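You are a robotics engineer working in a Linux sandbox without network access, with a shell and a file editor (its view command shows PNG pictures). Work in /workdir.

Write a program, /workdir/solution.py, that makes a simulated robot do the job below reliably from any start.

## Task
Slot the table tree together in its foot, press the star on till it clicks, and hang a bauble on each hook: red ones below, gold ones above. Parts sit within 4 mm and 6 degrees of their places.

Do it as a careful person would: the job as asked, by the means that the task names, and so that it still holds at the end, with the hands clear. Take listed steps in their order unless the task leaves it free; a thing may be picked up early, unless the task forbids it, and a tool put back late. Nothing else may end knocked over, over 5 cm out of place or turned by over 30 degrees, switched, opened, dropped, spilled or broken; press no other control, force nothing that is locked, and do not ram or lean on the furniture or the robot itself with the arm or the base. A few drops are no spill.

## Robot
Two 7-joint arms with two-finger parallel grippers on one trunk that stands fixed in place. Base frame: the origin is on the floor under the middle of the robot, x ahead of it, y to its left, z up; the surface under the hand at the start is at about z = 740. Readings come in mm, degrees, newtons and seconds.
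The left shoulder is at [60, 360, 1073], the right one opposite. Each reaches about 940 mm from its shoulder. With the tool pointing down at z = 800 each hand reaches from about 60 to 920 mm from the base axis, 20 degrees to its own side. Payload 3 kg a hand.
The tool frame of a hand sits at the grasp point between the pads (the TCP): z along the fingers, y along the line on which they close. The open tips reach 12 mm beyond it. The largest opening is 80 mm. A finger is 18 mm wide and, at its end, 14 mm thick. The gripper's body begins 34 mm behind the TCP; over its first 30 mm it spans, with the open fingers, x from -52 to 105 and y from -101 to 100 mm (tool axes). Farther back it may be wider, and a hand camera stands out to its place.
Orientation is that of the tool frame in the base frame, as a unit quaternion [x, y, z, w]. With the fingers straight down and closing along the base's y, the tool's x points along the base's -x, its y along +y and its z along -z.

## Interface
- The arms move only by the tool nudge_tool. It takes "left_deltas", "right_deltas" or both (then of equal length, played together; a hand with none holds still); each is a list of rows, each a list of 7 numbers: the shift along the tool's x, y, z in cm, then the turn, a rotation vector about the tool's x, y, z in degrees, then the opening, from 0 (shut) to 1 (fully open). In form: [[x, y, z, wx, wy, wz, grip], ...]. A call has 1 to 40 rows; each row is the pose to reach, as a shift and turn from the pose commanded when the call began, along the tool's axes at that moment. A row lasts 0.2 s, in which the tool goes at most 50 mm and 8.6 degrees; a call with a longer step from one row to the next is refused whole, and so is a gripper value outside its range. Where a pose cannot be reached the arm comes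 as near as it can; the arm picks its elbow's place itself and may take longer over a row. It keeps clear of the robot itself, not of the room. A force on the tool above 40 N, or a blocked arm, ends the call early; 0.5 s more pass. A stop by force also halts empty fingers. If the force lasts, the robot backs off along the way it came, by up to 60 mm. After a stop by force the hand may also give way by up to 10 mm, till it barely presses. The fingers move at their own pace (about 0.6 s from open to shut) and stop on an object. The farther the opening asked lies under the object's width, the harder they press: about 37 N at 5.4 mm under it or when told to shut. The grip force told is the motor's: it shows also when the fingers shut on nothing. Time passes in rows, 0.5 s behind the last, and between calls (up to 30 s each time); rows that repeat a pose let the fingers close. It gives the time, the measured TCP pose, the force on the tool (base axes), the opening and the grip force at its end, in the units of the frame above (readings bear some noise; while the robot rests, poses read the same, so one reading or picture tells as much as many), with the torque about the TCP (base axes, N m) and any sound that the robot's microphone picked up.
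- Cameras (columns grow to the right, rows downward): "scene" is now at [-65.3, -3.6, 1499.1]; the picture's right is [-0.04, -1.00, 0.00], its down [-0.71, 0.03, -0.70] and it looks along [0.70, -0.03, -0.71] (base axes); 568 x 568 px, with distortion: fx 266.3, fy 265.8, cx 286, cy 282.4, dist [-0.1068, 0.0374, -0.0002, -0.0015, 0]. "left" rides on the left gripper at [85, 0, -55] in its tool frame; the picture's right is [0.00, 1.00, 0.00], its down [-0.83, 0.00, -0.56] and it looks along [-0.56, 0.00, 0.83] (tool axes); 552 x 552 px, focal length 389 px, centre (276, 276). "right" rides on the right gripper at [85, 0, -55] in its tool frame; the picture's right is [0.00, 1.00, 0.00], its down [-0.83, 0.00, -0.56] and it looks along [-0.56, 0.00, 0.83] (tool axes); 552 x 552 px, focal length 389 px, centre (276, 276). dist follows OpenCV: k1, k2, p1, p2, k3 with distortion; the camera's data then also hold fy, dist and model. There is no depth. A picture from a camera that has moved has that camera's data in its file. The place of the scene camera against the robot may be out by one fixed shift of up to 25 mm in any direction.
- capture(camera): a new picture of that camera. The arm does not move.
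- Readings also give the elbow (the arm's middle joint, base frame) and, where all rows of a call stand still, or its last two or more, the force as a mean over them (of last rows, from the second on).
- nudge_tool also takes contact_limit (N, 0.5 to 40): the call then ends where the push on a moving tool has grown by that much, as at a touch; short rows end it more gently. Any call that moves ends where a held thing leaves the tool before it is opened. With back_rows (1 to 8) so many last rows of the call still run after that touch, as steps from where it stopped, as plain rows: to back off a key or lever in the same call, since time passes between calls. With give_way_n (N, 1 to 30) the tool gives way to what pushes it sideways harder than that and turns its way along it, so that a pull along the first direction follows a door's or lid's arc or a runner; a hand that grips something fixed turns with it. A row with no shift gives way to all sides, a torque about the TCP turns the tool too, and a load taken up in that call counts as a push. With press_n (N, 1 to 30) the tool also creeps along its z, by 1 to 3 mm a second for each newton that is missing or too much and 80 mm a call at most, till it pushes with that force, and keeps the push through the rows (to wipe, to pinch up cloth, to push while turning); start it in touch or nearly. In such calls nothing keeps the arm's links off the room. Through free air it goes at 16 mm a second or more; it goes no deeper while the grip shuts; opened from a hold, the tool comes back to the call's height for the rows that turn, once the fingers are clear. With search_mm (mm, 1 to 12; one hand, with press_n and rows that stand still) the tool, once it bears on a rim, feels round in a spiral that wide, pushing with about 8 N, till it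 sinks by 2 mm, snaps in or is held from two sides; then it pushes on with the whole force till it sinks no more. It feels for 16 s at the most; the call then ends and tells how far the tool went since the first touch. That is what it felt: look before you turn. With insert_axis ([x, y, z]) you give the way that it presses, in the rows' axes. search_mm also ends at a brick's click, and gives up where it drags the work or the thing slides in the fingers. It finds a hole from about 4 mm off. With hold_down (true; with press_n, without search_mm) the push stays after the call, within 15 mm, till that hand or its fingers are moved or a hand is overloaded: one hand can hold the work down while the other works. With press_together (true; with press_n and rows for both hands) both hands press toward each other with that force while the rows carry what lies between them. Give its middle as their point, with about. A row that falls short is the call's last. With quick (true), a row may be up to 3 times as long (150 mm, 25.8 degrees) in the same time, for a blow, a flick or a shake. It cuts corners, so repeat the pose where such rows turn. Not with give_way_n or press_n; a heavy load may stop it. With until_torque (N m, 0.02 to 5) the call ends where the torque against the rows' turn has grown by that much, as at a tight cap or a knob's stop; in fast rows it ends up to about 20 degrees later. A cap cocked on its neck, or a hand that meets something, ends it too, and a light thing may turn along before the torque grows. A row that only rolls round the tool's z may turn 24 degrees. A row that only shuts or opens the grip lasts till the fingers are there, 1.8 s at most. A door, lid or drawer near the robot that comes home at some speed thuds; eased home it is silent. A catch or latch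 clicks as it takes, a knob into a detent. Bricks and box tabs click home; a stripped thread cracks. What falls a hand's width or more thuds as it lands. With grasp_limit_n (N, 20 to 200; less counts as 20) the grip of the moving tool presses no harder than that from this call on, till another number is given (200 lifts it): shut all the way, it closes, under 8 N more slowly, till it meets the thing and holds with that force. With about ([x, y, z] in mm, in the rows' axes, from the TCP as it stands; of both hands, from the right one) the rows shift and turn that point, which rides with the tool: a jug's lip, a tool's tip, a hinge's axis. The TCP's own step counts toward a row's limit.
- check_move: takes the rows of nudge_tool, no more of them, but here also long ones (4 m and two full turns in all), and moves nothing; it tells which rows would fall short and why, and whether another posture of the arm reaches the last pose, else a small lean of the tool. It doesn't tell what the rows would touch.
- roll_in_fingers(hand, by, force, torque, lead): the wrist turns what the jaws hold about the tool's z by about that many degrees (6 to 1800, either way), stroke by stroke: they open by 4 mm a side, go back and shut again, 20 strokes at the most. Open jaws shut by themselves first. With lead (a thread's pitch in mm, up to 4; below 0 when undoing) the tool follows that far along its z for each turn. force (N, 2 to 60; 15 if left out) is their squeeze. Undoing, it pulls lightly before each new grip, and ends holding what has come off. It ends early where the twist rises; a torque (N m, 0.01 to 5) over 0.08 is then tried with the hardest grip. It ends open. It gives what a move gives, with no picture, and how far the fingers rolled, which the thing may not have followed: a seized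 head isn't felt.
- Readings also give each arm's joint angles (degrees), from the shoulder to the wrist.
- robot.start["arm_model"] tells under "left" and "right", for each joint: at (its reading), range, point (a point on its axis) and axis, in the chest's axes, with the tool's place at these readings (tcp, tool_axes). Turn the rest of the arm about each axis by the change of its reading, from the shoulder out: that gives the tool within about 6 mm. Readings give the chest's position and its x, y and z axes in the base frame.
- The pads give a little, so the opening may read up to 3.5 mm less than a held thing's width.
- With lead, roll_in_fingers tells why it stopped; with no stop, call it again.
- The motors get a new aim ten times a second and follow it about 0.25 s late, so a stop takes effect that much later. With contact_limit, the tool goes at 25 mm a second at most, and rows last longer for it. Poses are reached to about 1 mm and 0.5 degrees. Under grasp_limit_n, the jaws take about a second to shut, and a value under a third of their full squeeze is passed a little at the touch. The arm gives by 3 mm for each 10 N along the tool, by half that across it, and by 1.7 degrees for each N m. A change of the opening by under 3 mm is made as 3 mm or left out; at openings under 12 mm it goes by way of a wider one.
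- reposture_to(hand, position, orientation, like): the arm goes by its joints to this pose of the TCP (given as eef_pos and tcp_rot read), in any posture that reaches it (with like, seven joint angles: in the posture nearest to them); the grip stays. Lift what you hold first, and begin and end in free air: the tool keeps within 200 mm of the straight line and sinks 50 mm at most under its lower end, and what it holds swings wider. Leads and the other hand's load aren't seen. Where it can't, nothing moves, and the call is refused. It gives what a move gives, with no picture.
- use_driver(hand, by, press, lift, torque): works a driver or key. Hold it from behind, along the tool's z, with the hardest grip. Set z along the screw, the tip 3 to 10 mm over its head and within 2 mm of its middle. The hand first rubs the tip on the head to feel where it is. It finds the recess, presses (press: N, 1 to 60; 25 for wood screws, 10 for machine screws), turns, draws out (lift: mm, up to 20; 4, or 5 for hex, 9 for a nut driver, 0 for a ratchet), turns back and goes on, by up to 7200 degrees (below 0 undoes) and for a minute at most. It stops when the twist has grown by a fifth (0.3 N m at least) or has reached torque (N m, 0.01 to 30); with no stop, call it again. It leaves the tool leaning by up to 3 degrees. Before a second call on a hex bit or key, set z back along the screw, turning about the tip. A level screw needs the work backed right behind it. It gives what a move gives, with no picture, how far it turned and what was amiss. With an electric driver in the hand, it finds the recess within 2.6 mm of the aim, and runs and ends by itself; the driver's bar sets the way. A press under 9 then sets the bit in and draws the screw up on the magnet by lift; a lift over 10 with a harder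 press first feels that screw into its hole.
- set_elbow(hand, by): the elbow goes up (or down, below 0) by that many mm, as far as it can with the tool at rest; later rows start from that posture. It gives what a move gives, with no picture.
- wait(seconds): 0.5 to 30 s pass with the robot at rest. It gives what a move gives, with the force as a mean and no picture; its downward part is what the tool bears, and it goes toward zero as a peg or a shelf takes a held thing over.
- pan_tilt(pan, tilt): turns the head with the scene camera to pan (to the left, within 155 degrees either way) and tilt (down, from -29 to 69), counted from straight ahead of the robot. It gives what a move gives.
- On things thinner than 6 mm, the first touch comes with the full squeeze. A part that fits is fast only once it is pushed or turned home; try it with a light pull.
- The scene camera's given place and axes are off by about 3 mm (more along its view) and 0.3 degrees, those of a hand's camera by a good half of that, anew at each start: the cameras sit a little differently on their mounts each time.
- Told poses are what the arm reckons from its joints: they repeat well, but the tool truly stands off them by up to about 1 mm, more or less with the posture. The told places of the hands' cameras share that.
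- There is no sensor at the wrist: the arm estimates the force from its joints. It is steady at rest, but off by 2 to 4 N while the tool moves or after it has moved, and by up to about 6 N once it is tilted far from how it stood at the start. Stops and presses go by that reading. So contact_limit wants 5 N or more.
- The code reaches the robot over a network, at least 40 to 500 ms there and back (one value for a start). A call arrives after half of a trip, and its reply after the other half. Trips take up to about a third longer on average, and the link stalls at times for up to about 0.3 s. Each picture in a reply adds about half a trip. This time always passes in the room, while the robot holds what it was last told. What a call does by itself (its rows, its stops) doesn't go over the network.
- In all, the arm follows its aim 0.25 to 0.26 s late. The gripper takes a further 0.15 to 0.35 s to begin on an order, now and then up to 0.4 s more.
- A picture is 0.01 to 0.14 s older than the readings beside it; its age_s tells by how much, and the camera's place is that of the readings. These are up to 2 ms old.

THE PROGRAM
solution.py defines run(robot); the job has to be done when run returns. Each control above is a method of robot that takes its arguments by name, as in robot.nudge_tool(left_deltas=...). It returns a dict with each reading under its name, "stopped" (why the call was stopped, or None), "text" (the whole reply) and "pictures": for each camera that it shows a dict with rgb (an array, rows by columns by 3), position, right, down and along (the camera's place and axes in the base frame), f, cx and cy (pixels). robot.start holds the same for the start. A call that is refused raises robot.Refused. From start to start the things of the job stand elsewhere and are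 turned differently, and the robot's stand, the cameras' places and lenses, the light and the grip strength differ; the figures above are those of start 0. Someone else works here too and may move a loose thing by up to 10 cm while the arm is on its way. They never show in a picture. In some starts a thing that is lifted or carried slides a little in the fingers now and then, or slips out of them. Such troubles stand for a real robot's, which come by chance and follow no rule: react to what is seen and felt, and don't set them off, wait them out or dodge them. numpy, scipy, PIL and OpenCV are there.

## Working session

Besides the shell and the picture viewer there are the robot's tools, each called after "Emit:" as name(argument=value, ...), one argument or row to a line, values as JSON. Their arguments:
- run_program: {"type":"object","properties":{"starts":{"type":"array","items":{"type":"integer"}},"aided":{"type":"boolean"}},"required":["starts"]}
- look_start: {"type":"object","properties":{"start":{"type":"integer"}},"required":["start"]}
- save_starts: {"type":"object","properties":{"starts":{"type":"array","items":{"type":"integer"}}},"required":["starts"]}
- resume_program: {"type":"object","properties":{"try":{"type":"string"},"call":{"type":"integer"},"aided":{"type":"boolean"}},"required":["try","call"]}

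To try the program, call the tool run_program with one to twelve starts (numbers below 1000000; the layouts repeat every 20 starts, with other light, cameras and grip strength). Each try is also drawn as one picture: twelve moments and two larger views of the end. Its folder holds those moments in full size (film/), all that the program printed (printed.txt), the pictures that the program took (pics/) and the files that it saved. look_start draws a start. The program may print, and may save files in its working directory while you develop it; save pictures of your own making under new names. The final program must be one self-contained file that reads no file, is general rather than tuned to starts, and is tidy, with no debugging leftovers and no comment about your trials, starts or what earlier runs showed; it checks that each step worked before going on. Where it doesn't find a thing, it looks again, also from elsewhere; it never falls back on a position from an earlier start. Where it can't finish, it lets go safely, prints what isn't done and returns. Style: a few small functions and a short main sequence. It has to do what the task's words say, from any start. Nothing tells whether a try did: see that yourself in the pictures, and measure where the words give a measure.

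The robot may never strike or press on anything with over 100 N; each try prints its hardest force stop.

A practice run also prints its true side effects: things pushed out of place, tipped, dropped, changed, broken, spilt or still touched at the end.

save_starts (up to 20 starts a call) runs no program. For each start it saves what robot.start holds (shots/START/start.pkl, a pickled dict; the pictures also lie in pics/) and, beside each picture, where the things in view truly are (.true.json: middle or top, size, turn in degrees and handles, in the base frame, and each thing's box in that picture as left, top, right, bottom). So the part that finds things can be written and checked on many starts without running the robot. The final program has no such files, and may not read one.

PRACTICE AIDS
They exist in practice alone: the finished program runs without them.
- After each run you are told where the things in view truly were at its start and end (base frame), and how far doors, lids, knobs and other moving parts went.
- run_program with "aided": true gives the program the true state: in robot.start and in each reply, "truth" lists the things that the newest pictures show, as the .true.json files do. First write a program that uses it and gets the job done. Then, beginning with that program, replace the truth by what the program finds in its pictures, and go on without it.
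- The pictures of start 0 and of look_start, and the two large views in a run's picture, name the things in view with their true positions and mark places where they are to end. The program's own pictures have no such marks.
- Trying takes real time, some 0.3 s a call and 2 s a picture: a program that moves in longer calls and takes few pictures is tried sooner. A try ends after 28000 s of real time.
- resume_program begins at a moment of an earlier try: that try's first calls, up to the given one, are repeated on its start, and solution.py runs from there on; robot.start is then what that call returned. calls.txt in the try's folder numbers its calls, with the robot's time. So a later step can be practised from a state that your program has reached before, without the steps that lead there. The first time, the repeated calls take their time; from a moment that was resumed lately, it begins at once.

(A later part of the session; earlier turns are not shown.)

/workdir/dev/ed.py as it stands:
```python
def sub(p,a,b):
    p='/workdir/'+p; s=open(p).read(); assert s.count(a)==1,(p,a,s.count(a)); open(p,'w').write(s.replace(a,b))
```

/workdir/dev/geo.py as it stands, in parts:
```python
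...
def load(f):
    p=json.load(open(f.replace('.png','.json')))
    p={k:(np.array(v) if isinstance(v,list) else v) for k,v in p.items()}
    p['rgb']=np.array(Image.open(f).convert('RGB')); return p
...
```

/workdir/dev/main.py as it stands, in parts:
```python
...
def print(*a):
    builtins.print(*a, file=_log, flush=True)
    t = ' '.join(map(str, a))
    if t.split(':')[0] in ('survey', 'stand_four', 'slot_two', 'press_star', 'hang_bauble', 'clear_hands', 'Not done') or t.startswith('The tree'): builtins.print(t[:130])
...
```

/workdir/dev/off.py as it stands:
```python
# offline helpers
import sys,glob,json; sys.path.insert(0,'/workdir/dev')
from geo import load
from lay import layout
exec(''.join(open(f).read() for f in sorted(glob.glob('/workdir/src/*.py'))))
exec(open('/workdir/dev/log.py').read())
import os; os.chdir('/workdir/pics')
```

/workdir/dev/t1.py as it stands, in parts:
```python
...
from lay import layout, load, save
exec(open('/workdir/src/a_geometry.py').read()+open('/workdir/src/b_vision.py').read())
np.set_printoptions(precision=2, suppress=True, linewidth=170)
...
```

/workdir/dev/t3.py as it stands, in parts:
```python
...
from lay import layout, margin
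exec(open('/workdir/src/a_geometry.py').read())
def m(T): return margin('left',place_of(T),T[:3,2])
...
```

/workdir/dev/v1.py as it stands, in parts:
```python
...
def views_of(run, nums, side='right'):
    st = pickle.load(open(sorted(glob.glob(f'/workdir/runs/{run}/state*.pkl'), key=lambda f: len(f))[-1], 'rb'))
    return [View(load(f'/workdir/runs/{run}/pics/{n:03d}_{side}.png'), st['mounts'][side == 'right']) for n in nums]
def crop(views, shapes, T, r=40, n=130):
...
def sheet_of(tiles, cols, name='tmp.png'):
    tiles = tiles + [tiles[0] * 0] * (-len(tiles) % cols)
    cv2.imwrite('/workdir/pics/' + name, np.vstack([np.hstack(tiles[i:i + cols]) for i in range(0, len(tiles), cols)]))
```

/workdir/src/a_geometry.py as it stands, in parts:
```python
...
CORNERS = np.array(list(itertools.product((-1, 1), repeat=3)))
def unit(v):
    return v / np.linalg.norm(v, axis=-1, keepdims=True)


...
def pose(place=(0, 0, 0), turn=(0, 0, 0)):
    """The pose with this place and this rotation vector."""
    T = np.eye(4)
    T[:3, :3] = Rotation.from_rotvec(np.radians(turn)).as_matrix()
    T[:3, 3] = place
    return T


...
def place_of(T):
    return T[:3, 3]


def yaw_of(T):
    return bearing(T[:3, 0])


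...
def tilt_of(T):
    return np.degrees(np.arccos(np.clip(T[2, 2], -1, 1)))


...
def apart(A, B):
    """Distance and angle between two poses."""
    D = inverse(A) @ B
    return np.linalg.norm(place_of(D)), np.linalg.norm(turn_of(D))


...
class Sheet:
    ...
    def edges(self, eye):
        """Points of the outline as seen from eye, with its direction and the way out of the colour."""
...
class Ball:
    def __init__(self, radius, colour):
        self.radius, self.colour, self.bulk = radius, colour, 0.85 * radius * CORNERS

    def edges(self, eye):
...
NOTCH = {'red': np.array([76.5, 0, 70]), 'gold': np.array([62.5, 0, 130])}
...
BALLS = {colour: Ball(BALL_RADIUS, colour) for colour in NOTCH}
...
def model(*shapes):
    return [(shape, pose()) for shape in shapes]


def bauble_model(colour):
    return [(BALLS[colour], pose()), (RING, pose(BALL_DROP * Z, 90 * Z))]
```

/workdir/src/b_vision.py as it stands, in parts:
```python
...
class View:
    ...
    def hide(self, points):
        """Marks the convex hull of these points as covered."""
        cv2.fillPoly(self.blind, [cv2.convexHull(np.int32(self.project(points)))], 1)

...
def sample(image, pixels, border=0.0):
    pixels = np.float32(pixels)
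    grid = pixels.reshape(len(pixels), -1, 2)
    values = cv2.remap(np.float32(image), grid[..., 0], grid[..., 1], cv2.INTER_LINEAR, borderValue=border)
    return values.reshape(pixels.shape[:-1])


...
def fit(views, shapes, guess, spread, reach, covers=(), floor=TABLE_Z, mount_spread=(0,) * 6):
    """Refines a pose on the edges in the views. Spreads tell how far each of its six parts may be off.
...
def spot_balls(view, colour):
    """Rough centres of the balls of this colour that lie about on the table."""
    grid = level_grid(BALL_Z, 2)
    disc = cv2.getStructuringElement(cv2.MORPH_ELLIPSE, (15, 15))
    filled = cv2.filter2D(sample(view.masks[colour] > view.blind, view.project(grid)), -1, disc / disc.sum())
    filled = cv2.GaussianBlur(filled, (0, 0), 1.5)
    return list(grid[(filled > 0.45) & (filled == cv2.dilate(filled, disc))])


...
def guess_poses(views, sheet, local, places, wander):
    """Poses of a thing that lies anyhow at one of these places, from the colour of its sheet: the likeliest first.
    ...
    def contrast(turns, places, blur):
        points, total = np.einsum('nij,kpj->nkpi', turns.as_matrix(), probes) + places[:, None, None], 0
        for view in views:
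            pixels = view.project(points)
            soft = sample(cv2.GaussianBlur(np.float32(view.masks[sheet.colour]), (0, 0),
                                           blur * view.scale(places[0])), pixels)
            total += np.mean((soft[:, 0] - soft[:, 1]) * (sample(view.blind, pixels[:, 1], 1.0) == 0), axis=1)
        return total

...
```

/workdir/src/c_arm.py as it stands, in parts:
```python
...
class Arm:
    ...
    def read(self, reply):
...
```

View /workdir/pics/tmp.png

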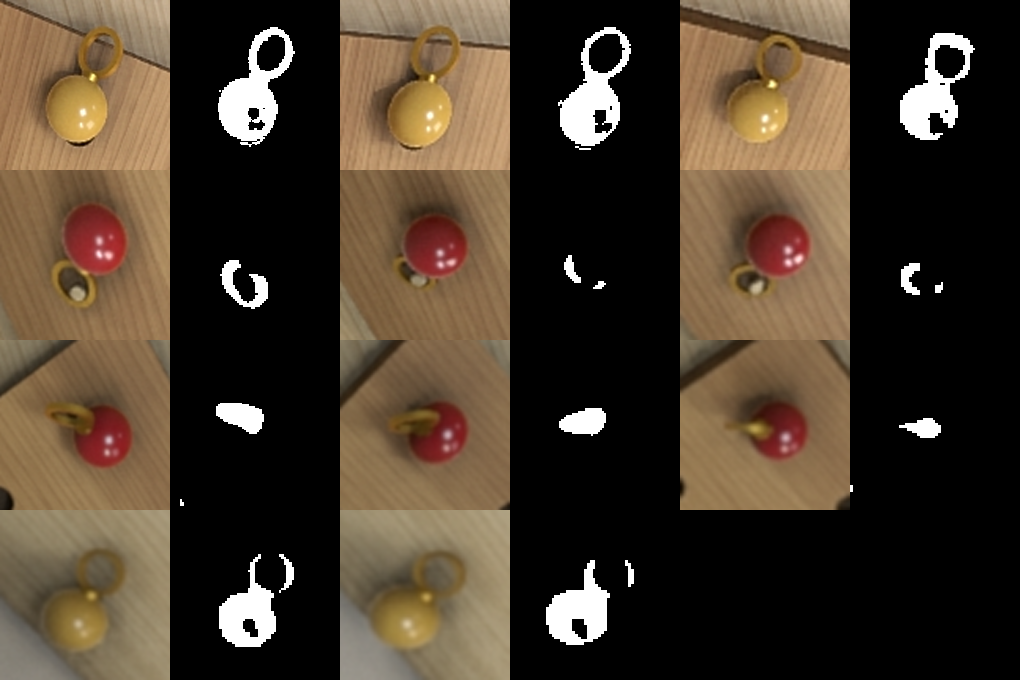

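```bash
cd /workdir && cat > /tmp/a.py <<'EOF'
exec(open('/workdir/dev/v1.py').read())
def orient(views, colour, centre):
    tried = [fit(views, bauble_model(colour)[1:], T, (0.3, 0.3, 0.3, 5, 5, 8), 2.5) for T in guess_poses(views, *bauble_model(colour)[1], [centre], 0)[:4]]
    return max(tried, key=lambda t: t[1])[:2]
def balls(views):
    found = []
    for colour in NOTCH:
        tried = [fit(views, model(BALLS[colour]), pose(c), (4, 4, 8, 0, 0, 0), 8)[:2] for v in views for c in spot_balls(v, colour)]
        for T, share in sorted(tried, key=lambda t: -t[1]):
            if share > 0.5 and all(apart(T, o)[0] > 15 for _, o, _ in found): found.append((colour, T, share))
    return found
tiles = []
for run, nums, side in (('031_start2', (130, 133), 'right'), ('031_start3', (140, 143), 'right'), ('031_start9', (136, 139), 'right'), ('034_start35', (530, 545), 'right'), ('034_start39', (397, 464), 'right'), ('032_start26', (500, 481), 'right'), ('032_start26', (515, 440), 'right')):
    views = views_of(run, nums, side); t = time.time()
    found = balls(views)
    for colour, T, s in found:
        for v in views:
            if colour == 'gold': v.hide(place_of(T) + 1.1 * list(BALLS[colour].edges(place_of(v.pose) - place_of(T)))[0])
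    for colour, T, s in found:
        B, share = orient(views, colour, place_of(T))
        print(run, colour, place_of(T), f'{s:.2f} ring {share:.2f} tilt {tilt_of(B):.0f} yaw {yaw_of(B):.0f}')
        tiles.append(crop(views, bauble_model(colour), B))
sheet_of(tiles, 5)
EOF
python /tmp/a.py
```

```text
031_start2 red [ 453.  -136.6  770.1] 1.00 ring 0.75 tilt 112 yaw 3
031_start2 red [558.1 -38.7 755.6] 0.86 ring 0.32 tilt 99 yaw -130
031_start2 red [484.9 -49.5 767.2] 0.83 ring 0.88 tilt 1 yaw -131
031_start2 gold [446.8 -95.3 766.8] 0.95 ring 0.93 tilt 0 yaw 47
031_start2 gold [ 454.7 -180.   767. ] 0.90 ring 0.30 tilt 59 yaw -18
031_start2 gold [531.1 -87.5 767.7] 0.89 ring 0.82 tilt 2 yaw -130
031_start3 red [ 364.2 -147.8  766.7] 0.91 ring 0.75 tilt 3 yaw -118
031_start3 red [423.8 -43.4 766.5] 0.84 ring 0.88 tilt 1 yaw -120
031_start3 red [ 446.4 -125.4  766.9] 0.81 ring 0.82 tilt 2 yaw 61
031_start3 gold [ 416.3 -177.7  766.4] 0.95 ring 0.98 tilt 36 yaw 48
031_start3 gold [475.8 -73.4 767.3] 0.90 ring 0.91 tilt 2 yaw 61
031_start3 gold [394.1 -95.2 766.9] 0.86 ring 0.80 tilt 2 yaw -120
031_start9 red [ 413.  -123.5  766.6] 0.97 ring 0.93 tilt 54 yaw -132
031_start9 red [497.7 -99.1 769.1] 0.95 ring 0.18 tilt 95 yaw -60
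031_start9 red [506.6 -48.1 766.9] 0.68 ring 0.86 tilt 1 yaw -143
031_start9 gold [544.9 -94.7 766.1] 0.98 ring 1.00 tilt 1 yaw -140
031_start9 gold [ 450.8 -170.1  766.9] 0.85 ring 0.69 tilt 2 yaw -140
031_start9 gold [477.8 -87.8 764.7] 0.83 ring 0.08 tilt 40 yaw 44
031_start9 gold [502.5 -71.  769.7] 0.66 ring 0.14 tilt 107 yaw 58
034_start35 red [713.2 -46.8 770. ] 0.54 ring 0.21 tilt 9 yaw -58
034_start35 red [708.2  70.3 767.5] 0.53 ring 0.31 tilt 18 yaw 79
034_start35 gold [ 445.8 -170.6  769.2] 0.82 ring 0.86 tilt 107 yaw 72
034_start39 red [ 567.4 -159.1  768.4] 1.00 ring 0.54 tilt 109 yaw 143
034_start39 gold [589.9 -73.9 766.6] 0.83 ring 0.94 tilt 3 yaw 47
032_start26 red [ 458.  -158.6  763. ] 0.82 ring 0.57 tilt 46 yaw 17
032_start26 gold [ 614.7 -395.7  763.6] 0.92 ring 0.80 tilt 136 yaw -59
032_start26 red [ 458.2 -159.6  766.1] 0.62 ring 0.17 tilt 73 yaw -38
032_start26 gold [ 614.7 -396.2  761.4] 0.57 ring 0.59 tilt 101 yaw 41
```

View /workdir/pics/tmp.png

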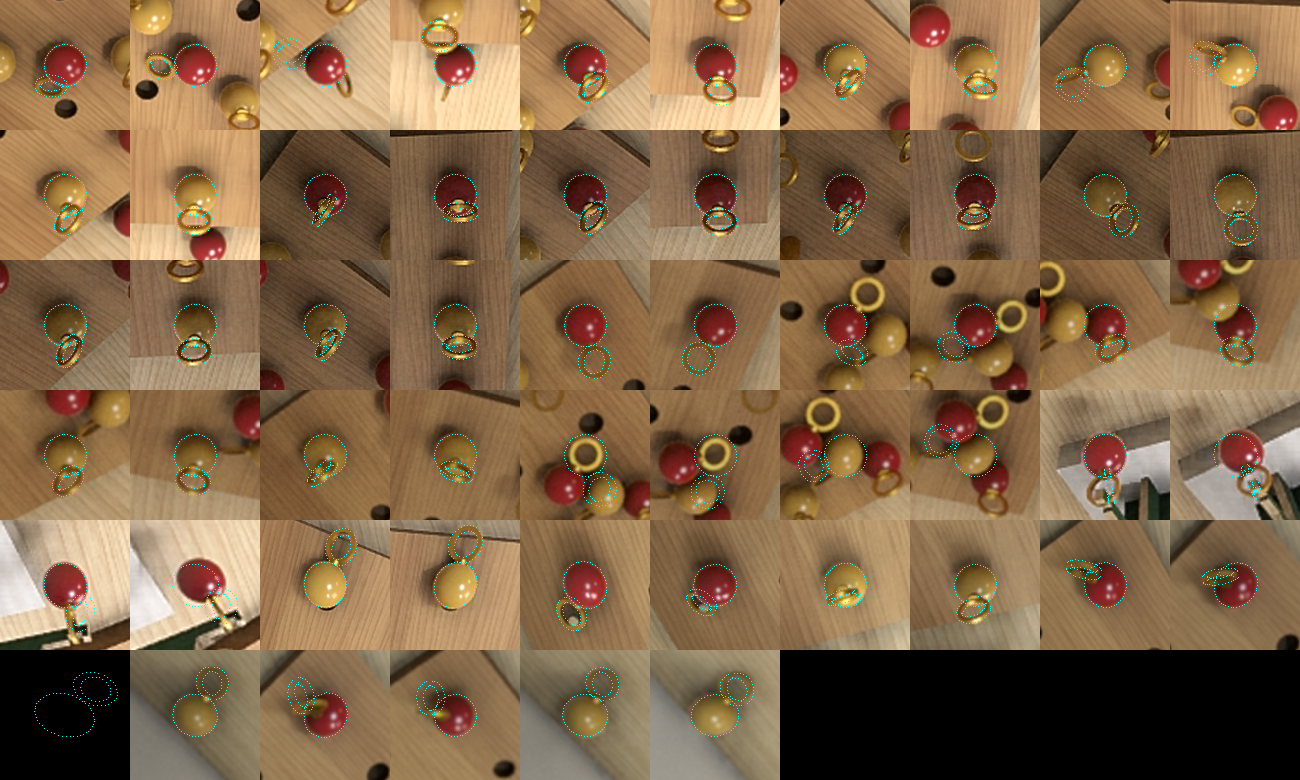

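```bash
cd /workdir && python - <<'EOF'
exec(open('/workdir/dev/ed.py').read())
sub('src/b_vision.py',"(soft[:, 0] - soft[:, 1]) * (sample(view.blind, pixels[:, 1], 1.0) == 0)","(soft[:, 0] - soft[:, 1] / 2) * (sample(view.blind, pixels[:, 0], 1.0) == 0)")
sub('src/b_vision.py',"(filled > 0.45)","(filled > 0.53)")
sub('src/a_geometry.py',"        self.radius, self.colour, self.bulk = radius, colour, 0.85 * radius * CORNERS\n","        self.radius, self.colour = radius, colour\n        self.bulk = radius * unit(np.array([way for way in itertools.product((-1, 0, 1), repeat=3) if any(way)]))\n")
EOF
cat > /tmp/a.py <<'EOF'
exec(open('/workdir/dev/v1.py').read())
def orient(views, colour, centre):
    T = guess_poses(views, *bauble_model(colour)[1], [centre], 0)[0]
    return fit(views, bauble_model(colour)[1:], T, (0.3, 0.3, 0.3, 4, 4, 6), 2.5)[:2]
def balls(views):
    found = []
    for colour in NOTCH:
        tried = [fit(views, model(BALLS[colour]), pose(c), (4, 4, 8, 0, 0, 0), 8)[:2] for v in views for c in spot_balls(v, colour)]
        for T, share in sorted(tried, key=lambda t: -t[1]):
            if share > 0.56 and all(apart(T, o)[0] > 15 for _, o, _ in found): found.append((colour, T, share))
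    return found
tiles = []
for run, nums, side in (('031_start2', (130, 133), 'right'), ('031_start3', (140, 143), 'right'), ('031_start9', (136, 139), 'right'), ('034_start35', (530, 545), 'right'), ('034_start39', (397, 464), 'right'), ('032_start26', (515, 440), 'right')):
    views = views_of(run, nums, side); t = time.time()
    found = balls(views)
    for colour, T, s in found:
        for v in views:
            if colour == 'gold': v.hide(place_of(T) + 1.1 * list(BALLS[colour].edges(place_of(v.pose) - place_of(T)))[0])
    for colour, T, s in found:
        B, share = orient(views, colour, place_of(T))
        print(run[4:], colour[0], f'{s:.2f} ring {share:.2f} tilt {tilt_of(B):.0f} yaw {yaw_of(B):.0f}', end=' | ')
        tiles.append(crop(views, bauble_model(colour), B))
sheet_of(tiles, 5)
EOF
python /tmp/a.py
```

```text
start2 r 1.00 ring 0.71 tilt 111 yaw -179 | start2 r 0.86 ring 0.32 tilt 143 yaw -171 | start2 r 0.83 ring 0.89 tilt 1 yaw 49 | start2 g 0.95 ring 0.93 tilt 0 yaw 47 | start2 g 0.90 ring 0.82 tilt 60 yaw 32 | start2 g 0.89 ring 0.77 tilt 1 yaw 52 | start3 r 0.91 ring 0.74 tilt 2 yaw -118 | start3 r 0.84 ring 0.89 tilt 1 yaw 60 | start3 r 0.81 ring 0.79 tilt 2 yaw -117 | start3 g 0.95 ring 0.98 tilt 36 yaw -132 | start3 g 0.90 ring 0.90 tilt 1 yaw -120 | start3 g 0.86 ring 0.77 tilt 2 yaw 61 | start9 r 0.97 ring 0.93 tilt 54 yaw -132 | start9 r 0.95 ring 0.40 tilt 104 yaw 43 | start9 r 0.68 ring 0.85 tilt 1 yaw 36 | start9 g 0.98 ring 1.00 tilt 0 yaw 40 | start9 g 0.85 ring 0.58 tilt 1 yaw 39 | start9 g 0.66 ring 0.34 tilt 110 yaw 136 | start35 g 0.82 ring 0.86 tilt 106 yaw -108 | start39 r 1.00 ring 0.52 tilt 110 yaw 147 | start39 g 0.83 ring 0.94 tilt 3 yaw -134 | start26 g 0.57 ring 0.53 tilt 101 yaw 37 | 
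```

View /workdir/pics/tmp.png

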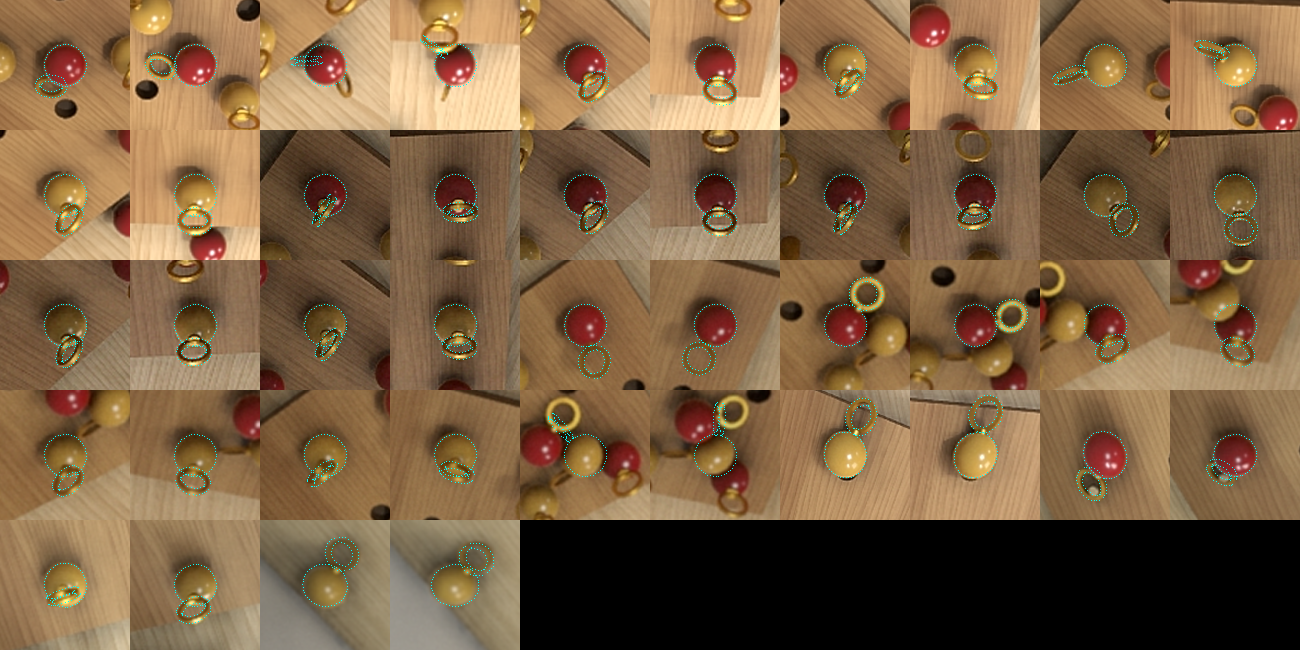

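```bash
cd /workdir && grep -h "spot_baubles" runs/034_*/log.txt | awk 'NF>=12' | head -4 | cut -c1-200; python - <<'EOF'
import json,glob,numpy as np
for s in (0,1,5,12):
    t=json.load(open(glob.glob(f'/workdir/shots/{s}/pics/*scene.true.json')[0]))
    t=t if isinstance(t,list) else t['things']
    b=[x for x in t if x['name']=='bauble board'][0]
    if s==0: print(b, [x for x in t if x['name']=='tree board'])
    k=[k for k in b if 'turn' in k][0]; m=[k for k in b if 'middle' in k][0]
    a=np.radians(b[k]); R=np.array([[np.cos(a),np.sin(a)],[-np.sin(a),np.cos(a)]])
    print([(x['name'][:8],(R@(np.array(x[m][:2])-b[m][:2])).round().tolist()) for x in t if x['name'] in('hanging bauble','tree star')])
EOF
```

```text
  spot_baubles r[ 440. -107.]45 r[356. -96.]37 r[451. -23.]35 g[ 393. -143.]37 g[488. -70.]36 g[403. -59.]34
  spot_baubles r[ 441. -107.]33 r[451. -23.]34 g[ 393. -143.]45 g[488. -70.]40 g[404. -59.]35
  spot_baubles r[ 445. -174.]43 r[ 530. -172.]35 r[527. -87.]50 g[ 489. -216.]37 g[ 486. -131.]49 g[ 571. -129.]49
  spot_baubles r[ 530. -172.]35 r[527. -87.]49 g[ 489. -215.]34 g[ 486. -131.]51 g[ 570. -129.]50
{'name': 'bauble board', 'centre': [508.0, -194.0, 751.0], 'size': [190.0, 190.0, 22.0], 'yaw': -122.0, 'tilt': 0, 'foot_top_z': [740.0, 762.0], 'box': [296, 289, 366, 351]} []Traceback (most recent call last):
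  File "<stdin>", line 7, in <module>
IndexError: list index out of range
```

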